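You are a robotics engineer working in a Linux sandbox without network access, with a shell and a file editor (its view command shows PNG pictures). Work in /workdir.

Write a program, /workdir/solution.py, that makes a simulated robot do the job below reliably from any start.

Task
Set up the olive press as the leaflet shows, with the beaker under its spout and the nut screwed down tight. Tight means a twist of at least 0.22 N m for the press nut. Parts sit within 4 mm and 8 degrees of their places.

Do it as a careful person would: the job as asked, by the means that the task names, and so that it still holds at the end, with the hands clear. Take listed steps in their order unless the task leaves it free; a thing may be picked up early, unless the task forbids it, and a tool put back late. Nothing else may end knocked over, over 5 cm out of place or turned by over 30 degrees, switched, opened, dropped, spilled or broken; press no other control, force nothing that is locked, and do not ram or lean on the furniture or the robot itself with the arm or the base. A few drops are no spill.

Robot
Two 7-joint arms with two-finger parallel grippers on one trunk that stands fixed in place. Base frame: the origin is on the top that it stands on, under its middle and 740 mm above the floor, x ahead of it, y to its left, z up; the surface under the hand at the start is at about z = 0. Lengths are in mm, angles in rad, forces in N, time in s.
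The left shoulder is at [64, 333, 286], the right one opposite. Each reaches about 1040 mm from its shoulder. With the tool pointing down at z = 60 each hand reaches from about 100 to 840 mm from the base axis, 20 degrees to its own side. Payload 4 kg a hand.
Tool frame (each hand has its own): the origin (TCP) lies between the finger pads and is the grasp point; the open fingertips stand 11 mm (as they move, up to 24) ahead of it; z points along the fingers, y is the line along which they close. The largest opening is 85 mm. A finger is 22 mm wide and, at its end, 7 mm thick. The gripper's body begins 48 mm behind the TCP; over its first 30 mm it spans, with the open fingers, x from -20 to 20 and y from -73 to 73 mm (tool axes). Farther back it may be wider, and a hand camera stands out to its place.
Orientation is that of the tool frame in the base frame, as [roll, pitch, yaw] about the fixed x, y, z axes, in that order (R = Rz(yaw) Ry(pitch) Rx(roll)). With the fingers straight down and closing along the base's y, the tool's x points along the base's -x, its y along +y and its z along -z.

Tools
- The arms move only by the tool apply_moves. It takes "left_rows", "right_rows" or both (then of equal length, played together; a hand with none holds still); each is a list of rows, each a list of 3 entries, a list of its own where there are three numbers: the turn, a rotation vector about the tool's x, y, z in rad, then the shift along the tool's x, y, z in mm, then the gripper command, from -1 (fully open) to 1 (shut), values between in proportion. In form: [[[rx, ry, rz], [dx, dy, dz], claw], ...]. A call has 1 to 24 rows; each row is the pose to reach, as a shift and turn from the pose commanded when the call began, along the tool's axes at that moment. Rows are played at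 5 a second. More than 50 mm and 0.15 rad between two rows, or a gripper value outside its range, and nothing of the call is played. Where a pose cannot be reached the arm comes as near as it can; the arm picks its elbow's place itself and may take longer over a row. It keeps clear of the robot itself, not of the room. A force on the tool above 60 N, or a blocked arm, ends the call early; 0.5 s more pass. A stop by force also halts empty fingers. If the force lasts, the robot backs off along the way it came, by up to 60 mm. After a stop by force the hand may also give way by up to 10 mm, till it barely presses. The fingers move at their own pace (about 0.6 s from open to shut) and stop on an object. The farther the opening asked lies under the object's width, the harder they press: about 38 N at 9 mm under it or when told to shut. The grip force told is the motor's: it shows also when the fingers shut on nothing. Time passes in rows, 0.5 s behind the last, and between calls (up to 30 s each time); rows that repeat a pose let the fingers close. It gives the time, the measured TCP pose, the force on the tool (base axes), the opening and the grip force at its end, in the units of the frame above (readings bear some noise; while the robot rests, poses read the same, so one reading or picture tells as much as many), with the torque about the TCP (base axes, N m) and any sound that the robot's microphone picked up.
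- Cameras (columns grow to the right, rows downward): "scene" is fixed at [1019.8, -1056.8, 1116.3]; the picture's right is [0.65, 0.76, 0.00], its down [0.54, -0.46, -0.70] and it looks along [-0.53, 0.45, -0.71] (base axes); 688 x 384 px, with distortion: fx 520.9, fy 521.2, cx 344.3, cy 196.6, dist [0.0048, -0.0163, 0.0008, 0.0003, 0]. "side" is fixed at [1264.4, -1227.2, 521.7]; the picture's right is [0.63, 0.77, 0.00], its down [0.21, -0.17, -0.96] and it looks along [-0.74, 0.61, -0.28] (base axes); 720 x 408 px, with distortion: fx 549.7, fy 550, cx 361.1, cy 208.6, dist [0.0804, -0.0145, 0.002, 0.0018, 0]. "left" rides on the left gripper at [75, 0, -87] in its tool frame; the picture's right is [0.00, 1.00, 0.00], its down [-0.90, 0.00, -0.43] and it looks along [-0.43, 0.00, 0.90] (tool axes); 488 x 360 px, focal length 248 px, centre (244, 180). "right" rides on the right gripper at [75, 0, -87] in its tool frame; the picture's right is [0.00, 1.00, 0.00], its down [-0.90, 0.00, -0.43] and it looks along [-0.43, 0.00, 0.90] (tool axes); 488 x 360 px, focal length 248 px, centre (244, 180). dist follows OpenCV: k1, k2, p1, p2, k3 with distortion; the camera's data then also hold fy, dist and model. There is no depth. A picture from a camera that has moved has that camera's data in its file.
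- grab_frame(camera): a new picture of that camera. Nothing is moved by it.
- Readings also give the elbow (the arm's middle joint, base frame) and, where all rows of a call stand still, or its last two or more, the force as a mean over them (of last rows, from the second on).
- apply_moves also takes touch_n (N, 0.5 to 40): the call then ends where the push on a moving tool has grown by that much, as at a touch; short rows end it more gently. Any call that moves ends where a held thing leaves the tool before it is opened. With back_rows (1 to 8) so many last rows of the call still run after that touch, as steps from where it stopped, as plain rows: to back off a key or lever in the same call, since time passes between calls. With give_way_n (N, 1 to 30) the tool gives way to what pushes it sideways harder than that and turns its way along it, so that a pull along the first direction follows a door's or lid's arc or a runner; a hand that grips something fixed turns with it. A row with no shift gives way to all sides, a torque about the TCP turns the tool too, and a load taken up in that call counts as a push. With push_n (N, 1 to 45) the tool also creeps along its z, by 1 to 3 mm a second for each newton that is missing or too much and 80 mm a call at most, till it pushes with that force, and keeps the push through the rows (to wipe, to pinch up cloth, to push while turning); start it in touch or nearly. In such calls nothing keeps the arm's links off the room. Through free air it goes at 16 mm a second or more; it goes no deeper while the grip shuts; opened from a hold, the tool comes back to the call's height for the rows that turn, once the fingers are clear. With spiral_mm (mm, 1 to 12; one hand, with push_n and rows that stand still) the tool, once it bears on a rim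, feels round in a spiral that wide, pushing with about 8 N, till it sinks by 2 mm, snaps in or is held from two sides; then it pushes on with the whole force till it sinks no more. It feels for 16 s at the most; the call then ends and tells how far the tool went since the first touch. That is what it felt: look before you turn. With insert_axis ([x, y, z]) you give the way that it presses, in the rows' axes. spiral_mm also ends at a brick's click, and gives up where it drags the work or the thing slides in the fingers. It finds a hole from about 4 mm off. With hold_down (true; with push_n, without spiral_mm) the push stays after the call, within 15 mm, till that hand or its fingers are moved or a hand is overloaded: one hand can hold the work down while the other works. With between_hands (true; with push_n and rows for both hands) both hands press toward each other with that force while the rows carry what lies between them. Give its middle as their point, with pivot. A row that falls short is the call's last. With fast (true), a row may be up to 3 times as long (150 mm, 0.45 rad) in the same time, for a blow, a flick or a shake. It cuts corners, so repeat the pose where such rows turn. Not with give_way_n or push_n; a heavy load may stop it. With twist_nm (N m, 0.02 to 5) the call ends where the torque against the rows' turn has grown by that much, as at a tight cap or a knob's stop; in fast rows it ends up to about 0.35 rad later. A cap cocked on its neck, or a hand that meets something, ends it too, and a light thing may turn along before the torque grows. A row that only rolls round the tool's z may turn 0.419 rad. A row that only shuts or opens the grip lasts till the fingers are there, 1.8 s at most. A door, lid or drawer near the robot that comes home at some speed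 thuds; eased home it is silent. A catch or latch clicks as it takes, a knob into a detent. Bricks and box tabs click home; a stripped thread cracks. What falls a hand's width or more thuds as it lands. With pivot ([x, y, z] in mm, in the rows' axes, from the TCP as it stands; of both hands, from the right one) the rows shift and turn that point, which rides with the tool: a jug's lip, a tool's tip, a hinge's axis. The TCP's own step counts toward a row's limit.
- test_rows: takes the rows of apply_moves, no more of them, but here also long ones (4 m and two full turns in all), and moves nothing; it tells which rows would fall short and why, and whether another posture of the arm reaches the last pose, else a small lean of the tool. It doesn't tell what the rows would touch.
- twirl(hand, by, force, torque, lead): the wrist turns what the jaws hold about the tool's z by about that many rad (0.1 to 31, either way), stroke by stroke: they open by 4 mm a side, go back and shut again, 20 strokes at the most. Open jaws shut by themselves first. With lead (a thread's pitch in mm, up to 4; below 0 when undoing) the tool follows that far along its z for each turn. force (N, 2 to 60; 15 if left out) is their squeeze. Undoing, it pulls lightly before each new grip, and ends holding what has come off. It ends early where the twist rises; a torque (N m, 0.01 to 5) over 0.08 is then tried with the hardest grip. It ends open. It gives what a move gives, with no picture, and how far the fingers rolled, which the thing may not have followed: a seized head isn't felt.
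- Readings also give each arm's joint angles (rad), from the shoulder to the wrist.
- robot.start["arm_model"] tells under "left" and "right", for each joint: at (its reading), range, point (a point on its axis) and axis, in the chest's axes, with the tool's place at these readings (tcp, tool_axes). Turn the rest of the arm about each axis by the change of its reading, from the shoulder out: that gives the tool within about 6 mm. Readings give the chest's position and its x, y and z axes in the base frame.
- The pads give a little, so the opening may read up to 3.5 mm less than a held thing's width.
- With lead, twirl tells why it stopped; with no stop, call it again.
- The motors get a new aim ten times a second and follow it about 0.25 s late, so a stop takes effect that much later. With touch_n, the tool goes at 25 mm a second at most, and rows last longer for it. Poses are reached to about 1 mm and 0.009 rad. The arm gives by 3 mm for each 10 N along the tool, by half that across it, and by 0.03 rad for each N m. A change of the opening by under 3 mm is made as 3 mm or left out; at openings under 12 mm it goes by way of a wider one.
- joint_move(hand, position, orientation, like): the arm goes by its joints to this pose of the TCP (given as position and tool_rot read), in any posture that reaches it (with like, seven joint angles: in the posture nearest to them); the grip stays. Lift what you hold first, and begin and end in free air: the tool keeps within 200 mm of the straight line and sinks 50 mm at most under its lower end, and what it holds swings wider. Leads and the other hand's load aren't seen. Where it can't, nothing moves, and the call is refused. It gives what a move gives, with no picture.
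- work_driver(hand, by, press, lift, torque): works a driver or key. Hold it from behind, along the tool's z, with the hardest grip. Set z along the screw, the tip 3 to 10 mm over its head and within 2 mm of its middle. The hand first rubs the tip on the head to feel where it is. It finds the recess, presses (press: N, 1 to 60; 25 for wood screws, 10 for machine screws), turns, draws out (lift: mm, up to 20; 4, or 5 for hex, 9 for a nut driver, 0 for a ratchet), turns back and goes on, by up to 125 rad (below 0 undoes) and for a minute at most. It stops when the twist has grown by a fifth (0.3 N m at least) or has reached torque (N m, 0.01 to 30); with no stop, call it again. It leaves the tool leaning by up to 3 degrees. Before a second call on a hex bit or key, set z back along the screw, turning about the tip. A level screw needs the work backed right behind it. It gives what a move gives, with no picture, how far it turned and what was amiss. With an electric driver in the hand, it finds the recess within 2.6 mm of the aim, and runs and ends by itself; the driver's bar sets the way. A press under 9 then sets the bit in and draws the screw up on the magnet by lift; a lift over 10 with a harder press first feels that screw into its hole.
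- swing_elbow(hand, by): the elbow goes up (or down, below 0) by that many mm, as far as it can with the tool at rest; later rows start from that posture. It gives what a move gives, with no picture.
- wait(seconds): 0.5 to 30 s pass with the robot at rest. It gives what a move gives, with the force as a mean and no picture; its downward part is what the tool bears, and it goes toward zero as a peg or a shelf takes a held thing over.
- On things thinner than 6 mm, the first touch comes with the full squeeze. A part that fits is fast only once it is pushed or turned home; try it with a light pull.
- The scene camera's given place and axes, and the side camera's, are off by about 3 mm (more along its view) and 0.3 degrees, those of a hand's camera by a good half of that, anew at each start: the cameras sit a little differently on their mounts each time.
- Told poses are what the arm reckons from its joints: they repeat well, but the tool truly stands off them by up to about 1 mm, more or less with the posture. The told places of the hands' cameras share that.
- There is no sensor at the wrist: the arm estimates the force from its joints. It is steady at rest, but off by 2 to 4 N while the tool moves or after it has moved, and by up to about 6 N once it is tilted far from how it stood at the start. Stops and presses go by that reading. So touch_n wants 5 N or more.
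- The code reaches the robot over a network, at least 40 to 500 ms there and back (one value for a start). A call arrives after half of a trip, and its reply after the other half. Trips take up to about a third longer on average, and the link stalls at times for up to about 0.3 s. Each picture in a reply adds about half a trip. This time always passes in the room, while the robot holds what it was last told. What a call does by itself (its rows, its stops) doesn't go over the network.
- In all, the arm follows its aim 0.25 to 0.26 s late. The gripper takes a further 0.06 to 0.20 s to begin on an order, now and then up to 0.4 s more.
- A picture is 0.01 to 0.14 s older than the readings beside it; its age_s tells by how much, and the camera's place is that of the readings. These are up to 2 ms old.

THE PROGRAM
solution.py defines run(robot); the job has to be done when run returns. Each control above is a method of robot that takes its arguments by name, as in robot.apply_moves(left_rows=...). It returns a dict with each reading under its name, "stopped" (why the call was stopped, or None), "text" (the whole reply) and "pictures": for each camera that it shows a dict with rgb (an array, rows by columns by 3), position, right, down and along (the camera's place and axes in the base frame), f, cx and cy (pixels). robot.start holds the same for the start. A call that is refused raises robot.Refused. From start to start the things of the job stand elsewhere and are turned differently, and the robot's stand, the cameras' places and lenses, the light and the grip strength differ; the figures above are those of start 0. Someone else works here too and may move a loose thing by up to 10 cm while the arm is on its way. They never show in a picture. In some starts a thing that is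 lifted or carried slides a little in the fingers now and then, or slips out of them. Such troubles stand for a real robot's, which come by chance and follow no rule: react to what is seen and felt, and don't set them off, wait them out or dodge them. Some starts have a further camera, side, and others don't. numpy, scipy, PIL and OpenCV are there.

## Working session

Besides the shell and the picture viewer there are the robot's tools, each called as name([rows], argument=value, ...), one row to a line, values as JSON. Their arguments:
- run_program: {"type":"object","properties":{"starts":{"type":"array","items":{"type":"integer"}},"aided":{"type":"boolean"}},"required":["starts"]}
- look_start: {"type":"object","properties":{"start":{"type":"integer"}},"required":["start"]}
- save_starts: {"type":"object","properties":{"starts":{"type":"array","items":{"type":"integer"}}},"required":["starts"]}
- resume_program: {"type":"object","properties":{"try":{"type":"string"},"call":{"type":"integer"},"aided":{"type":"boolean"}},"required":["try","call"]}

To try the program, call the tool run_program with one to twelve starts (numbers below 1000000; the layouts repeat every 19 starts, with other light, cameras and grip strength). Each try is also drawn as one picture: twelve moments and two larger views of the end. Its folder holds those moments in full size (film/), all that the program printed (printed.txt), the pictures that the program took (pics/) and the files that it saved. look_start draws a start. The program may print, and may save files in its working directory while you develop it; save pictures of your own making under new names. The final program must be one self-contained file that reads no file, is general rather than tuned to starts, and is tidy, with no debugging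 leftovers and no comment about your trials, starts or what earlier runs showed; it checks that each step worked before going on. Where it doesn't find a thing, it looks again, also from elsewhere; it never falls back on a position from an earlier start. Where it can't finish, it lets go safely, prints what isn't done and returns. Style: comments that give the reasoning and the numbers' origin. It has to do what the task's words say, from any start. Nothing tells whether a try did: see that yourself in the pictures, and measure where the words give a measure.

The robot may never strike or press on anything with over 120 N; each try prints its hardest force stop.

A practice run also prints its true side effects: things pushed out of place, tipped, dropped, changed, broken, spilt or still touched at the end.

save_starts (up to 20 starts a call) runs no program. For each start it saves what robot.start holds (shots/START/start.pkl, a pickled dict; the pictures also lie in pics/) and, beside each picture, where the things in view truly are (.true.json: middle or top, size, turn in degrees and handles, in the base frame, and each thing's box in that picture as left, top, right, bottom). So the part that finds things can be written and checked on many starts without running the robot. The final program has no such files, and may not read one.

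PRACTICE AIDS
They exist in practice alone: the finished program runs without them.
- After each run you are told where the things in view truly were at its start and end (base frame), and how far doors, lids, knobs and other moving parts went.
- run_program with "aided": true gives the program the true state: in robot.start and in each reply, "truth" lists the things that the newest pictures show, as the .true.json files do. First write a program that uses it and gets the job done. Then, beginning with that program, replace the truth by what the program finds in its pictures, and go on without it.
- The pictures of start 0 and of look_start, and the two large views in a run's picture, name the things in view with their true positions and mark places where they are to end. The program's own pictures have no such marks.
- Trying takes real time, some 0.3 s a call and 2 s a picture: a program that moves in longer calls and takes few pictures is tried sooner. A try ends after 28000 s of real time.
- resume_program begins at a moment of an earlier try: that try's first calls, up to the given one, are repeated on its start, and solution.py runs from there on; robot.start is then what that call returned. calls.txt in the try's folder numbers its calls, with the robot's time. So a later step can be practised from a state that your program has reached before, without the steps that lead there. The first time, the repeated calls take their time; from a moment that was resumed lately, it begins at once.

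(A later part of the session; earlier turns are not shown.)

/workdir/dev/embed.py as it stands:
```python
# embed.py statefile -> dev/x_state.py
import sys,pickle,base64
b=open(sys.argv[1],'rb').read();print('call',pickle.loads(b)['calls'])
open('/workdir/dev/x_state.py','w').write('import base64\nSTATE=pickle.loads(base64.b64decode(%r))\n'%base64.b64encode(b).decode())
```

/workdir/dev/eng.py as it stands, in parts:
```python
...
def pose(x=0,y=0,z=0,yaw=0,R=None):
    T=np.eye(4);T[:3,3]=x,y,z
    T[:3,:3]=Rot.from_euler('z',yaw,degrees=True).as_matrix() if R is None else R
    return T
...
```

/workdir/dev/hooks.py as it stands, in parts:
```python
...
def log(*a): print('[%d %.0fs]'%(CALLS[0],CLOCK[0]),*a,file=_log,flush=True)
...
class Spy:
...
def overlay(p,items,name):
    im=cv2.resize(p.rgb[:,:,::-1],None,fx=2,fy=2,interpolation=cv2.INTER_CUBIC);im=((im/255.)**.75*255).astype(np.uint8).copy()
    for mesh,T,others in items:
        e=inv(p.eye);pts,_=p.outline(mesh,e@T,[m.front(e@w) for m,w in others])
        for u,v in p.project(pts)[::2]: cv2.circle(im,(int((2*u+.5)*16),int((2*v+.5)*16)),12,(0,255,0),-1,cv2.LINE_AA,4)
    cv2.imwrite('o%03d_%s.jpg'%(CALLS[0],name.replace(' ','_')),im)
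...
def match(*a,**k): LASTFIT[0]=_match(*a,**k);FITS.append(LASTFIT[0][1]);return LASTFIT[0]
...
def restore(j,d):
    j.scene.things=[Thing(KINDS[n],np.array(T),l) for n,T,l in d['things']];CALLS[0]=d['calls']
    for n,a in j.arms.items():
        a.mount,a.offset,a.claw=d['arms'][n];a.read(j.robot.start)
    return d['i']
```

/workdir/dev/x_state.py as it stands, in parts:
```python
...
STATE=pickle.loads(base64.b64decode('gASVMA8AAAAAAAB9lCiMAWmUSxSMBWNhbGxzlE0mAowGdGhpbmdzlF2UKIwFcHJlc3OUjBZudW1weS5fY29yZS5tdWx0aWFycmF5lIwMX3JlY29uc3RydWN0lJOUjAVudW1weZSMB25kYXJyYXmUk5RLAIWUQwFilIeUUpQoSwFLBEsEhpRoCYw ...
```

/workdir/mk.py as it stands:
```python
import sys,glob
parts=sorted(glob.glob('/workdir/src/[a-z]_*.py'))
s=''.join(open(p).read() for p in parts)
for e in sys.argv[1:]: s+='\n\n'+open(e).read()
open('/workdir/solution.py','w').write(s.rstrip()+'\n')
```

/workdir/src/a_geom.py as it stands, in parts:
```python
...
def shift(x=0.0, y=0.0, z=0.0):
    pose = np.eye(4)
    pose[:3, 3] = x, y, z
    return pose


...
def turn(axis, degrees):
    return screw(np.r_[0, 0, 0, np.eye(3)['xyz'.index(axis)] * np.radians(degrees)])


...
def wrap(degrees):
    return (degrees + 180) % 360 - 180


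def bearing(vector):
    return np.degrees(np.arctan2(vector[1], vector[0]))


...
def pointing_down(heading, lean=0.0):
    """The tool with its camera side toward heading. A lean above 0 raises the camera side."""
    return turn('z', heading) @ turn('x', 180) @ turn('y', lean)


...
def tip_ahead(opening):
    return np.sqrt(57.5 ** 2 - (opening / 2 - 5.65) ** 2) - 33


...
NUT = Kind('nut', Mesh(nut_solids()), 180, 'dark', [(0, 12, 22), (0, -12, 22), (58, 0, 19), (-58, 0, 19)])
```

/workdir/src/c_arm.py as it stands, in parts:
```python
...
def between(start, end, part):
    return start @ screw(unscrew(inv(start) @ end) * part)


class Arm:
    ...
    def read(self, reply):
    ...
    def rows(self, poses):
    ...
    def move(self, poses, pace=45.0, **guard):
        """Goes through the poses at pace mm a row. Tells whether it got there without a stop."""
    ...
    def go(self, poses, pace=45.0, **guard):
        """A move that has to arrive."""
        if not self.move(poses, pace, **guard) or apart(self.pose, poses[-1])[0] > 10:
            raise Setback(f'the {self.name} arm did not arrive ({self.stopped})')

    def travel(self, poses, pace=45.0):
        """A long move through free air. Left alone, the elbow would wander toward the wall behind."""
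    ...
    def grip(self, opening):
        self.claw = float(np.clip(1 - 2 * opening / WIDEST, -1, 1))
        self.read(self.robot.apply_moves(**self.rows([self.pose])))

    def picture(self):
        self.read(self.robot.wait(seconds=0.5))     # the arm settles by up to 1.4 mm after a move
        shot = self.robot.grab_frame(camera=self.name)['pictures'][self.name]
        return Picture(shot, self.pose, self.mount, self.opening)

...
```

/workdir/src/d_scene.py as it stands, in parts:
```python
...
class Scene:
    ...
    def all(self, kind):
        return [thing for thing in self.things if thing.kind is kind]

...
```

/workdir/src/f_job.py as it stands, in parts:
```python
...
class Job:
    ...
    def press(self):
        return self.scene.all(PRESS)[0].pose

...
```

View /workdir/v/a.png

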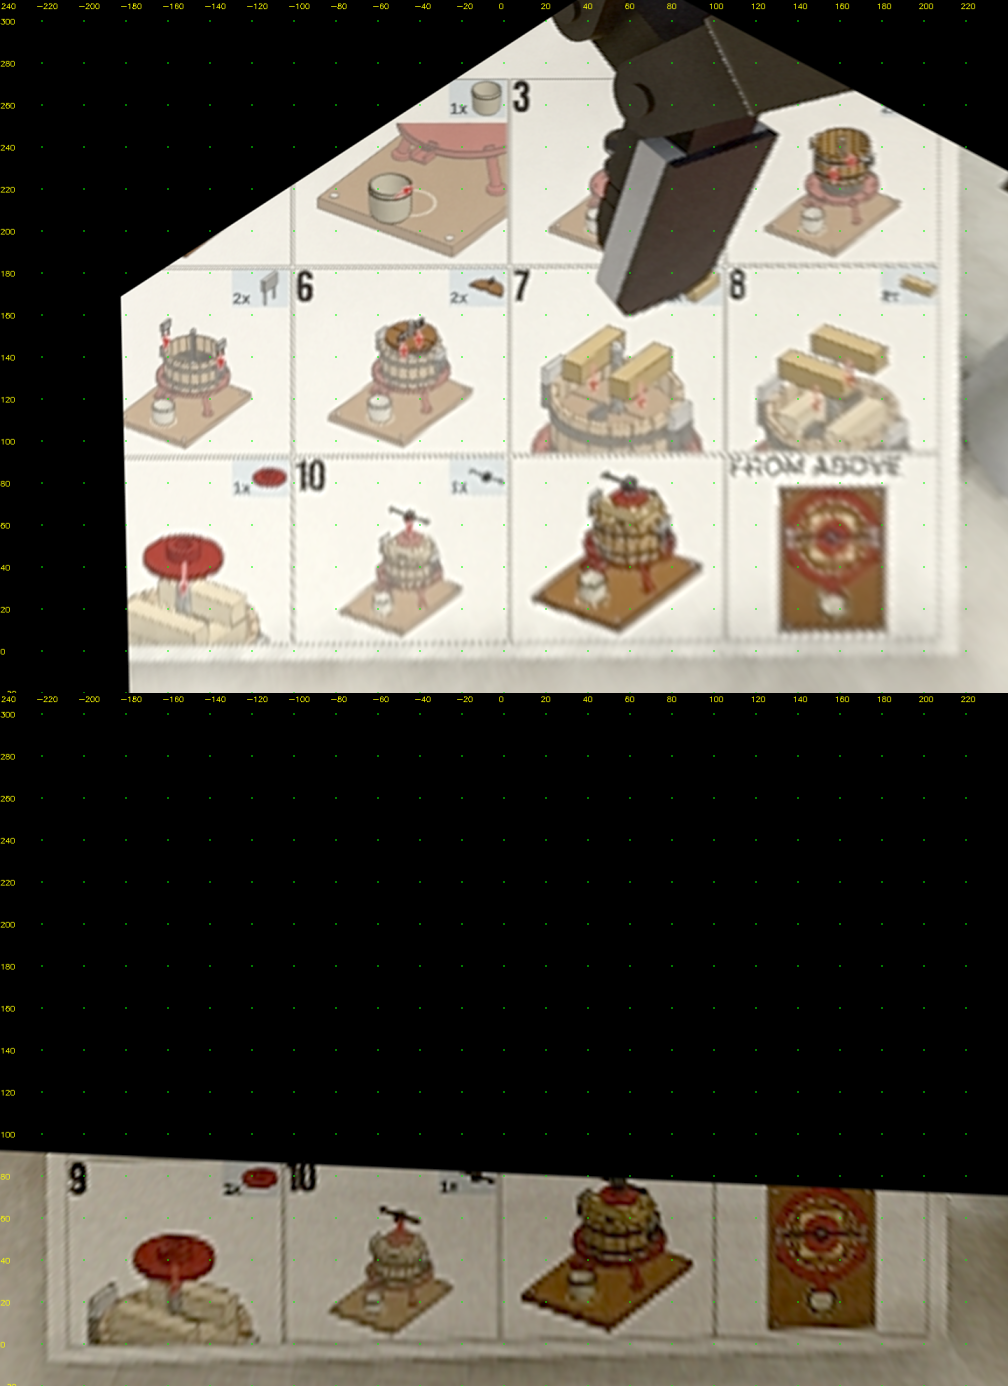

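```bash
cd /workdir; cat > dev/x_crank.py <<'EOF'
def run(robot):
    j=Job(Spy(robot));restore(j,STATE);arm=j.arms['right'];nut=j.scene.all(NUT)[0];rb=j.robot
    def rest(n=2):
        f=[];m=[]
        for i in range(n): r=rb.wait(seconds=.5);arm.read(r);f.append(r['right_mean force']);m.append(arm.moment[2])
        return np.mean(f,0),np.mean(m)
    def insp(yaws=(0,)):
        pic=arm.picture()
        nut.pose,sh,_=max((match(NUT.mesh,nut.pose@turn('z',a),[pic],(.5,.5,1.5,1,1,6)) for a in yaws),key=lambda r:r[1]);overlay(LAST[0],[(NUT.mesh,nut.pose,[])],'nut')
        log('nut',(inv(j.press)@nut.pose)[:3,3],'yaw %.1f'%bearing(nut.pose[:,0]),sh)
    j.scene.things.remove(nut)
    def extra(r): return [l for l in r['text'].split('\n') if not l.startswith(('left','right','chest','clock'))]
    try:
      arm.grip(46);arm.go([shift(z=32)@arm.pose]);insp()
      R=36;att=pointing_down(bearing(j.press[:3,3]-arm.shoulder));a=bearing(nut.pose[:,0])+90;z0=nut.pose[2,3]+4+tip_ahead(0);a0=a
      def at(a,z=None): return shift(*j.press[:2,3],z0+(a-a0)/180 if z is None else z)@shift(R*np.cos(np.radians(a)),R*np.sin(np.radians(a)))@att
      arm.travel([between(arm.pose,shift(0,0,10)@arm.pose,1),at(a,z0+36)]);arm.grip(0);arm.go([at(a)],pace=4,touch_n=9);f0,m0=rest();log('base',f0,m0)
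      for k in range(15):
        ok=arm.move([at(a-7.5*i) for i in range(1,25)],pace=10,touch_n=12)
        d=arm.pose[:3,3]-j.press[:3,3];a=a-180 if ok else a-(a-bearing(d))%360
        log('half',k,a0-a,'r %.1f'%norm(d[:2]),arm.pose[2,3].round(1),arm.force,arm.stopped)
        if not ok: break
      def tang(f):
        d=arm.pose[:3,3]-j.press[:3,3];return np.cross(d,f)[2]/1000
      f,m=rest();log('rest',f,m,'T %.2f'%tang(f-f0))
      for i in range(14):
        a-=4;p=at(a);prev=at(a+4)
        r=rb.apply_moves(**arm.rows([shift(*(p-prev)[:3,3])@arm.pose]));arm.read(r);f1=arm.force;f,m=rest(1)
        d=arm.pose[:3,3]-j.press[:3,3]
        log('step',i,'ang %.1f'%wrap(bearing(d)-a),'F',f1,f,'T %.2f %.2f'%(tang(f1-f0),tang(f-f0)),'Mz %.2f'%m,extra(r))
        if tang(f-f0)>.9: break
      nut.pose=shift(*j.press[:2,3],199)@turn('z',a-25)
      arm.go([at(a+10),at(a+20),at(a+30)],pace=6);f,m=rest();log('off',f,m)
    except Exception as e: log(traceback.format_exc())
    arm.go([shift(z=40)@arm.pose],pace=10);arm.grip(85);arm.go([shift(*j.press[:2,3],270)@att]);insp(range(-30,31,10))
EOF
python3 dev/embed.py runs/013_start1/state20.pkl; python3 mk.py dev/hooks.py dev/x_state.py dev/x_crank.py
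```

```text
call 550
```

resume_program(try="013_start1", call=550)

```text
start 1: the program ran to its end; ended at 1112 s after 45 calls; force stops 0; side effects: none; picture: runs/016_start1/film.png
truly, at the start (base frame, mm): oil beaker middle [183.0, -697.0, 23.0], turned 90.0 degrees; filled press mat middle [428.0, -511.0, 12.0], turned 106.0 degrees; filled press mat middle [439.0, -688.0, 12.0], turned 97.0 degrees; basket half middle [206.0, -525.0, 40.0], turned 91.0 degrees; basket staple middle [302.0, -522.0, 37.0], turned 105.0 degrees; half plate middle [466.0, -98.0, 16.0], turned 97.0 degrees; basket half middle [155.0, -71.0, 40.0], turned 93.0 degrees; basket staple middle [288.0, -467.0, 37.0], turned 105.0 degrees; half plate middle [445.0, 58.0, 16.0], turned 85.0 degrees; press block middle [335.0, -157.0, 12.0], turned 80.0 degrees; press block middle [309.0, -80.0, 12.0], turned 86.0 degrees; press block middle [325.0, -18.0, 12.0], turned 93.0 degrees; press block middle [269.0, 41.0, 12.0], turned 111.0 degrees; thrust disc middle [279.0, -705.0, 9.0], turned 83.0 degrees; press nut middle [286.0, 148.0, 11.0], turned 172.0 degrees; staple rest middle [295.0, -495.0, 20.0], turned 105.0 degrees
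truly, at the end (base frame, mm): oil beaker middle [374.0, -300.0, 39.0], turned -158.0 degrees; basket half middle [282.0, -300.0, 115.0], turned -91.0 degrees; basket staple middle [246.0, -218.0, 140.0], turned -90.0 degrees; half plate middle [214.0, -300.0, 137.0], turned 90.0 degrees; basket half middle [207.0, -300.0, 115.0], turned 90.0 degrees; basket staple middle [245.0, -383.0, 140.0], turned 91.0 degrees; half plate middle [276.0, -300.0, 137.0], turned -90.0 degrees; press block middle [276.0, -299.0, 169.0], turned -179.0 degrees; press block middle [246.0, -330.0, 145.0], turned 90.0 degrees; press block middle [246.0, -268.0, 145.0], turned 90.0 degrees; press block middle [214.0, -299.0, 169.0], turned -180.0 degrees; thrust disc middle [245.0, -299.0, 190.0], turned 126.0 degrees; press nut middle [245.0, -300.0, 210.0], turned -112.0 degrees; staple rest middle [295.0, -495.0, 20.0], turned 105.0 degrees
```

```bash
cd /workdir; cat runs/016_start1/log.txt | cut -c1-220
```

```text
[554 1007s] nut [  0.   -0.1 209.9] yaw -75.8 0.9513888888888888
[556 1012s]     r 1  [ 281. -291.  274.] F [ 0.5 -2.   1. ] Mz -0.05 el [  -8. -319.  701.] w 0.0 25.0 
[559 1017s] base [ 1.4 -1.7  1.3] 0.14
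[560 1023s]     r 24 {'touch_n': 12} [ 209.4 -308.8  236.1] F [-0.7 -1.4  0.9] Mz -0.04 el [ -75. -294.  683.] w 0.0 25.2 
[560 1023s] half 0 180.0 r 36.8 236.4 [-0.7 -1.4  0.9] None
[561 1029s] half 1 360.0 r 36.4 236.5 [-0.3  0.   1.3] None
[562 1034s]     r 24 {'touch_n': 12} [ 209.7 -308.4  234.5] F [-0.3  0.1  1. ] Mz -0.23 el [ -71. -284.  683.] w 0.0 24.9 
[562 1034s] half 2 540.0 r 36.4 234.8 [-0.3  0.1  1. ] None
[563 1040s] half 3 720.0 r 37.0 234.5 [2.5 1.  2.1] None
[564 1045s]     r 24 {'touch_n': 12} [ 209.8 -309.3  233.4] F [ 0.3 -2.9  1.2] Mz -0.22 el [ -69. -273.  682.] w 0.0 24.8 
[564 1045s] half 4 900.0 r 36.5 233.7 [ 0.3 -2.9  1.2] None
[565 1051s] half 5 1080.0 r 36.1 231.9 [0.8 1.8 5.1] None
[566 1057s]     r 24 {'touch_n': 12} [ 209.3 -308.8  231.1] F [ 0.7 -1.5  3.2] Mz -0.19 el [ -70. -261.  680.] w 0.0 24.6 
[566 1057s] half 6 1260.0 r 36.9 231.4 [ 0.7 -1.5  3.2] None
[567 1062s] half 7 1440.0 r 36.5 229.4 [1.8 1.5 0.7] None
[568 1068s]     r 24 {'touch_n': 12} [ 210.3 -308.9  229. ] F [-0.5 -2.3  1.6] Mz -0.13 el [ -63. -248.  680.] w 0.0 24.5 
[568 1068s] half 8 1620.0 r 35.9 229.3 [-0.5 -2.3  1.6] None
[569 1074s] half 9 1800.0 r 36.2 228.8 [-0.7  0.1  1.7] None
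[570 1079s] half 10 1980.0 r 36.2 226.5 [ 1.6 -2.   1.3] None
[571 1083s]     r 24 {'touch_n': 12} [ 236.2 -263.7  226.5] F [ 0.1 -0.9  1.5] Mz -0.08 el [ -39. -246.  686.] w 0.0 25.1 stopped in row 15 (right hand): the force on the tool changed by as much as was asked; the
[571 1083s] half 11 2070.4585458026795 r 37.3 226.8 [ 0.1 -0.9  1.5] stopped in row 15 (right hand): the force on the tool changed by as much as was asked; the commanded pose now lies on the row's line, as far along as t
[573 1085s] rest [ 0.6 -0.5  1.3] -0.065 T 0.02
[574 1086s]     r 1  [ 237.2 -262.5  226.2] F [-3.2 -2.   2.2] Mz -0.01 el [ -38. -247.  687.] w 0.0 24.9 
[575 1088s] step 0 ang 2.0 F [-3.2 -2.   2.2] [-3.3 -1.9  2.4] T 0.17 0.18 Mz -0.01 []
[576 1089s]     r 1  [ 237.5 -262.2  226. ] F [-5.7 -2.3  2.9] Mz -0.05 el [ -37. -248.  687.] w 0.0 25.0 
[577 1090s] step 1 ang 5.4 F [-5.7 -2.3  2.9] [-5.4 -2.2  2.8] T 0.27 0.26 Mz -0.05 []
[578 1091s]     r 1  [ 237.7 -262.   226.1] F [-9.4 -2.8  2.6] Mz -0.08 el [ -34. -250.  688.] w 0.0 24.5 
[579 1092s] step 2 ang 8.9 F [-9.4 -2.8  2.6] [-9.2 -2.9  2.5] T 0.42 0.41 Mz -0.08 []
[580 1093s]     r 1  [ 238.5 -262.   226.1] F [-14.   -3.1   4.3] Mz -0.09 el [ -31. -252.  689.] w 0.0 24.6 
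[581 1094s] step 3 ang 11.6 F [-14.   -3.1   4.3] [-13.6  -3.2   4. ] T 0.59 0.58 Mz -0.12 []
[582 1096s]     r 1  [ 239.3 -262.3  226.1] F [-18.    0.    5.1] Mz -0.19 el [ -28. -254.  690.] w 0.0 24.4 
[583 1097s] step 4 ang 14.5 F [-18.    0.    5.1] [-17.7  -0.2   5.3] T 0.72 0.71 Mz -0.18 []
[584 1098s]     r 1  [ 240.5 -262.1  226.2] F [-21.9  -1.2   7.2] Mz -0.26 el [ -25. -256.  691.] w 0.0 24.4 
[585 1099s] step 5 ang 16.7 F [-21.9  -1.2   7.2] [-21.3  -1.3   6.9] T 0.88 0.86 Mz -0.27 []
[586 1100s]     r 1  [ 241.1 -262.3  226.1] F [-24.1   1.3   7.8] Mz -0.28 el [ -23. -258.  692.] w 0.0 25.0 
[587 1101s] step 6 ang 19.7 F [-24.1   1.3   7.8] [-23.7   1.    7.8] T 0.95 0.93 Mz -0.29 []
[590 1106s] off [-9.8  7.5  3.8] -0.1
[595 1111s] nut [  0.2  -0.4 199.4] yaw 67.4 0.9087591240875912
```

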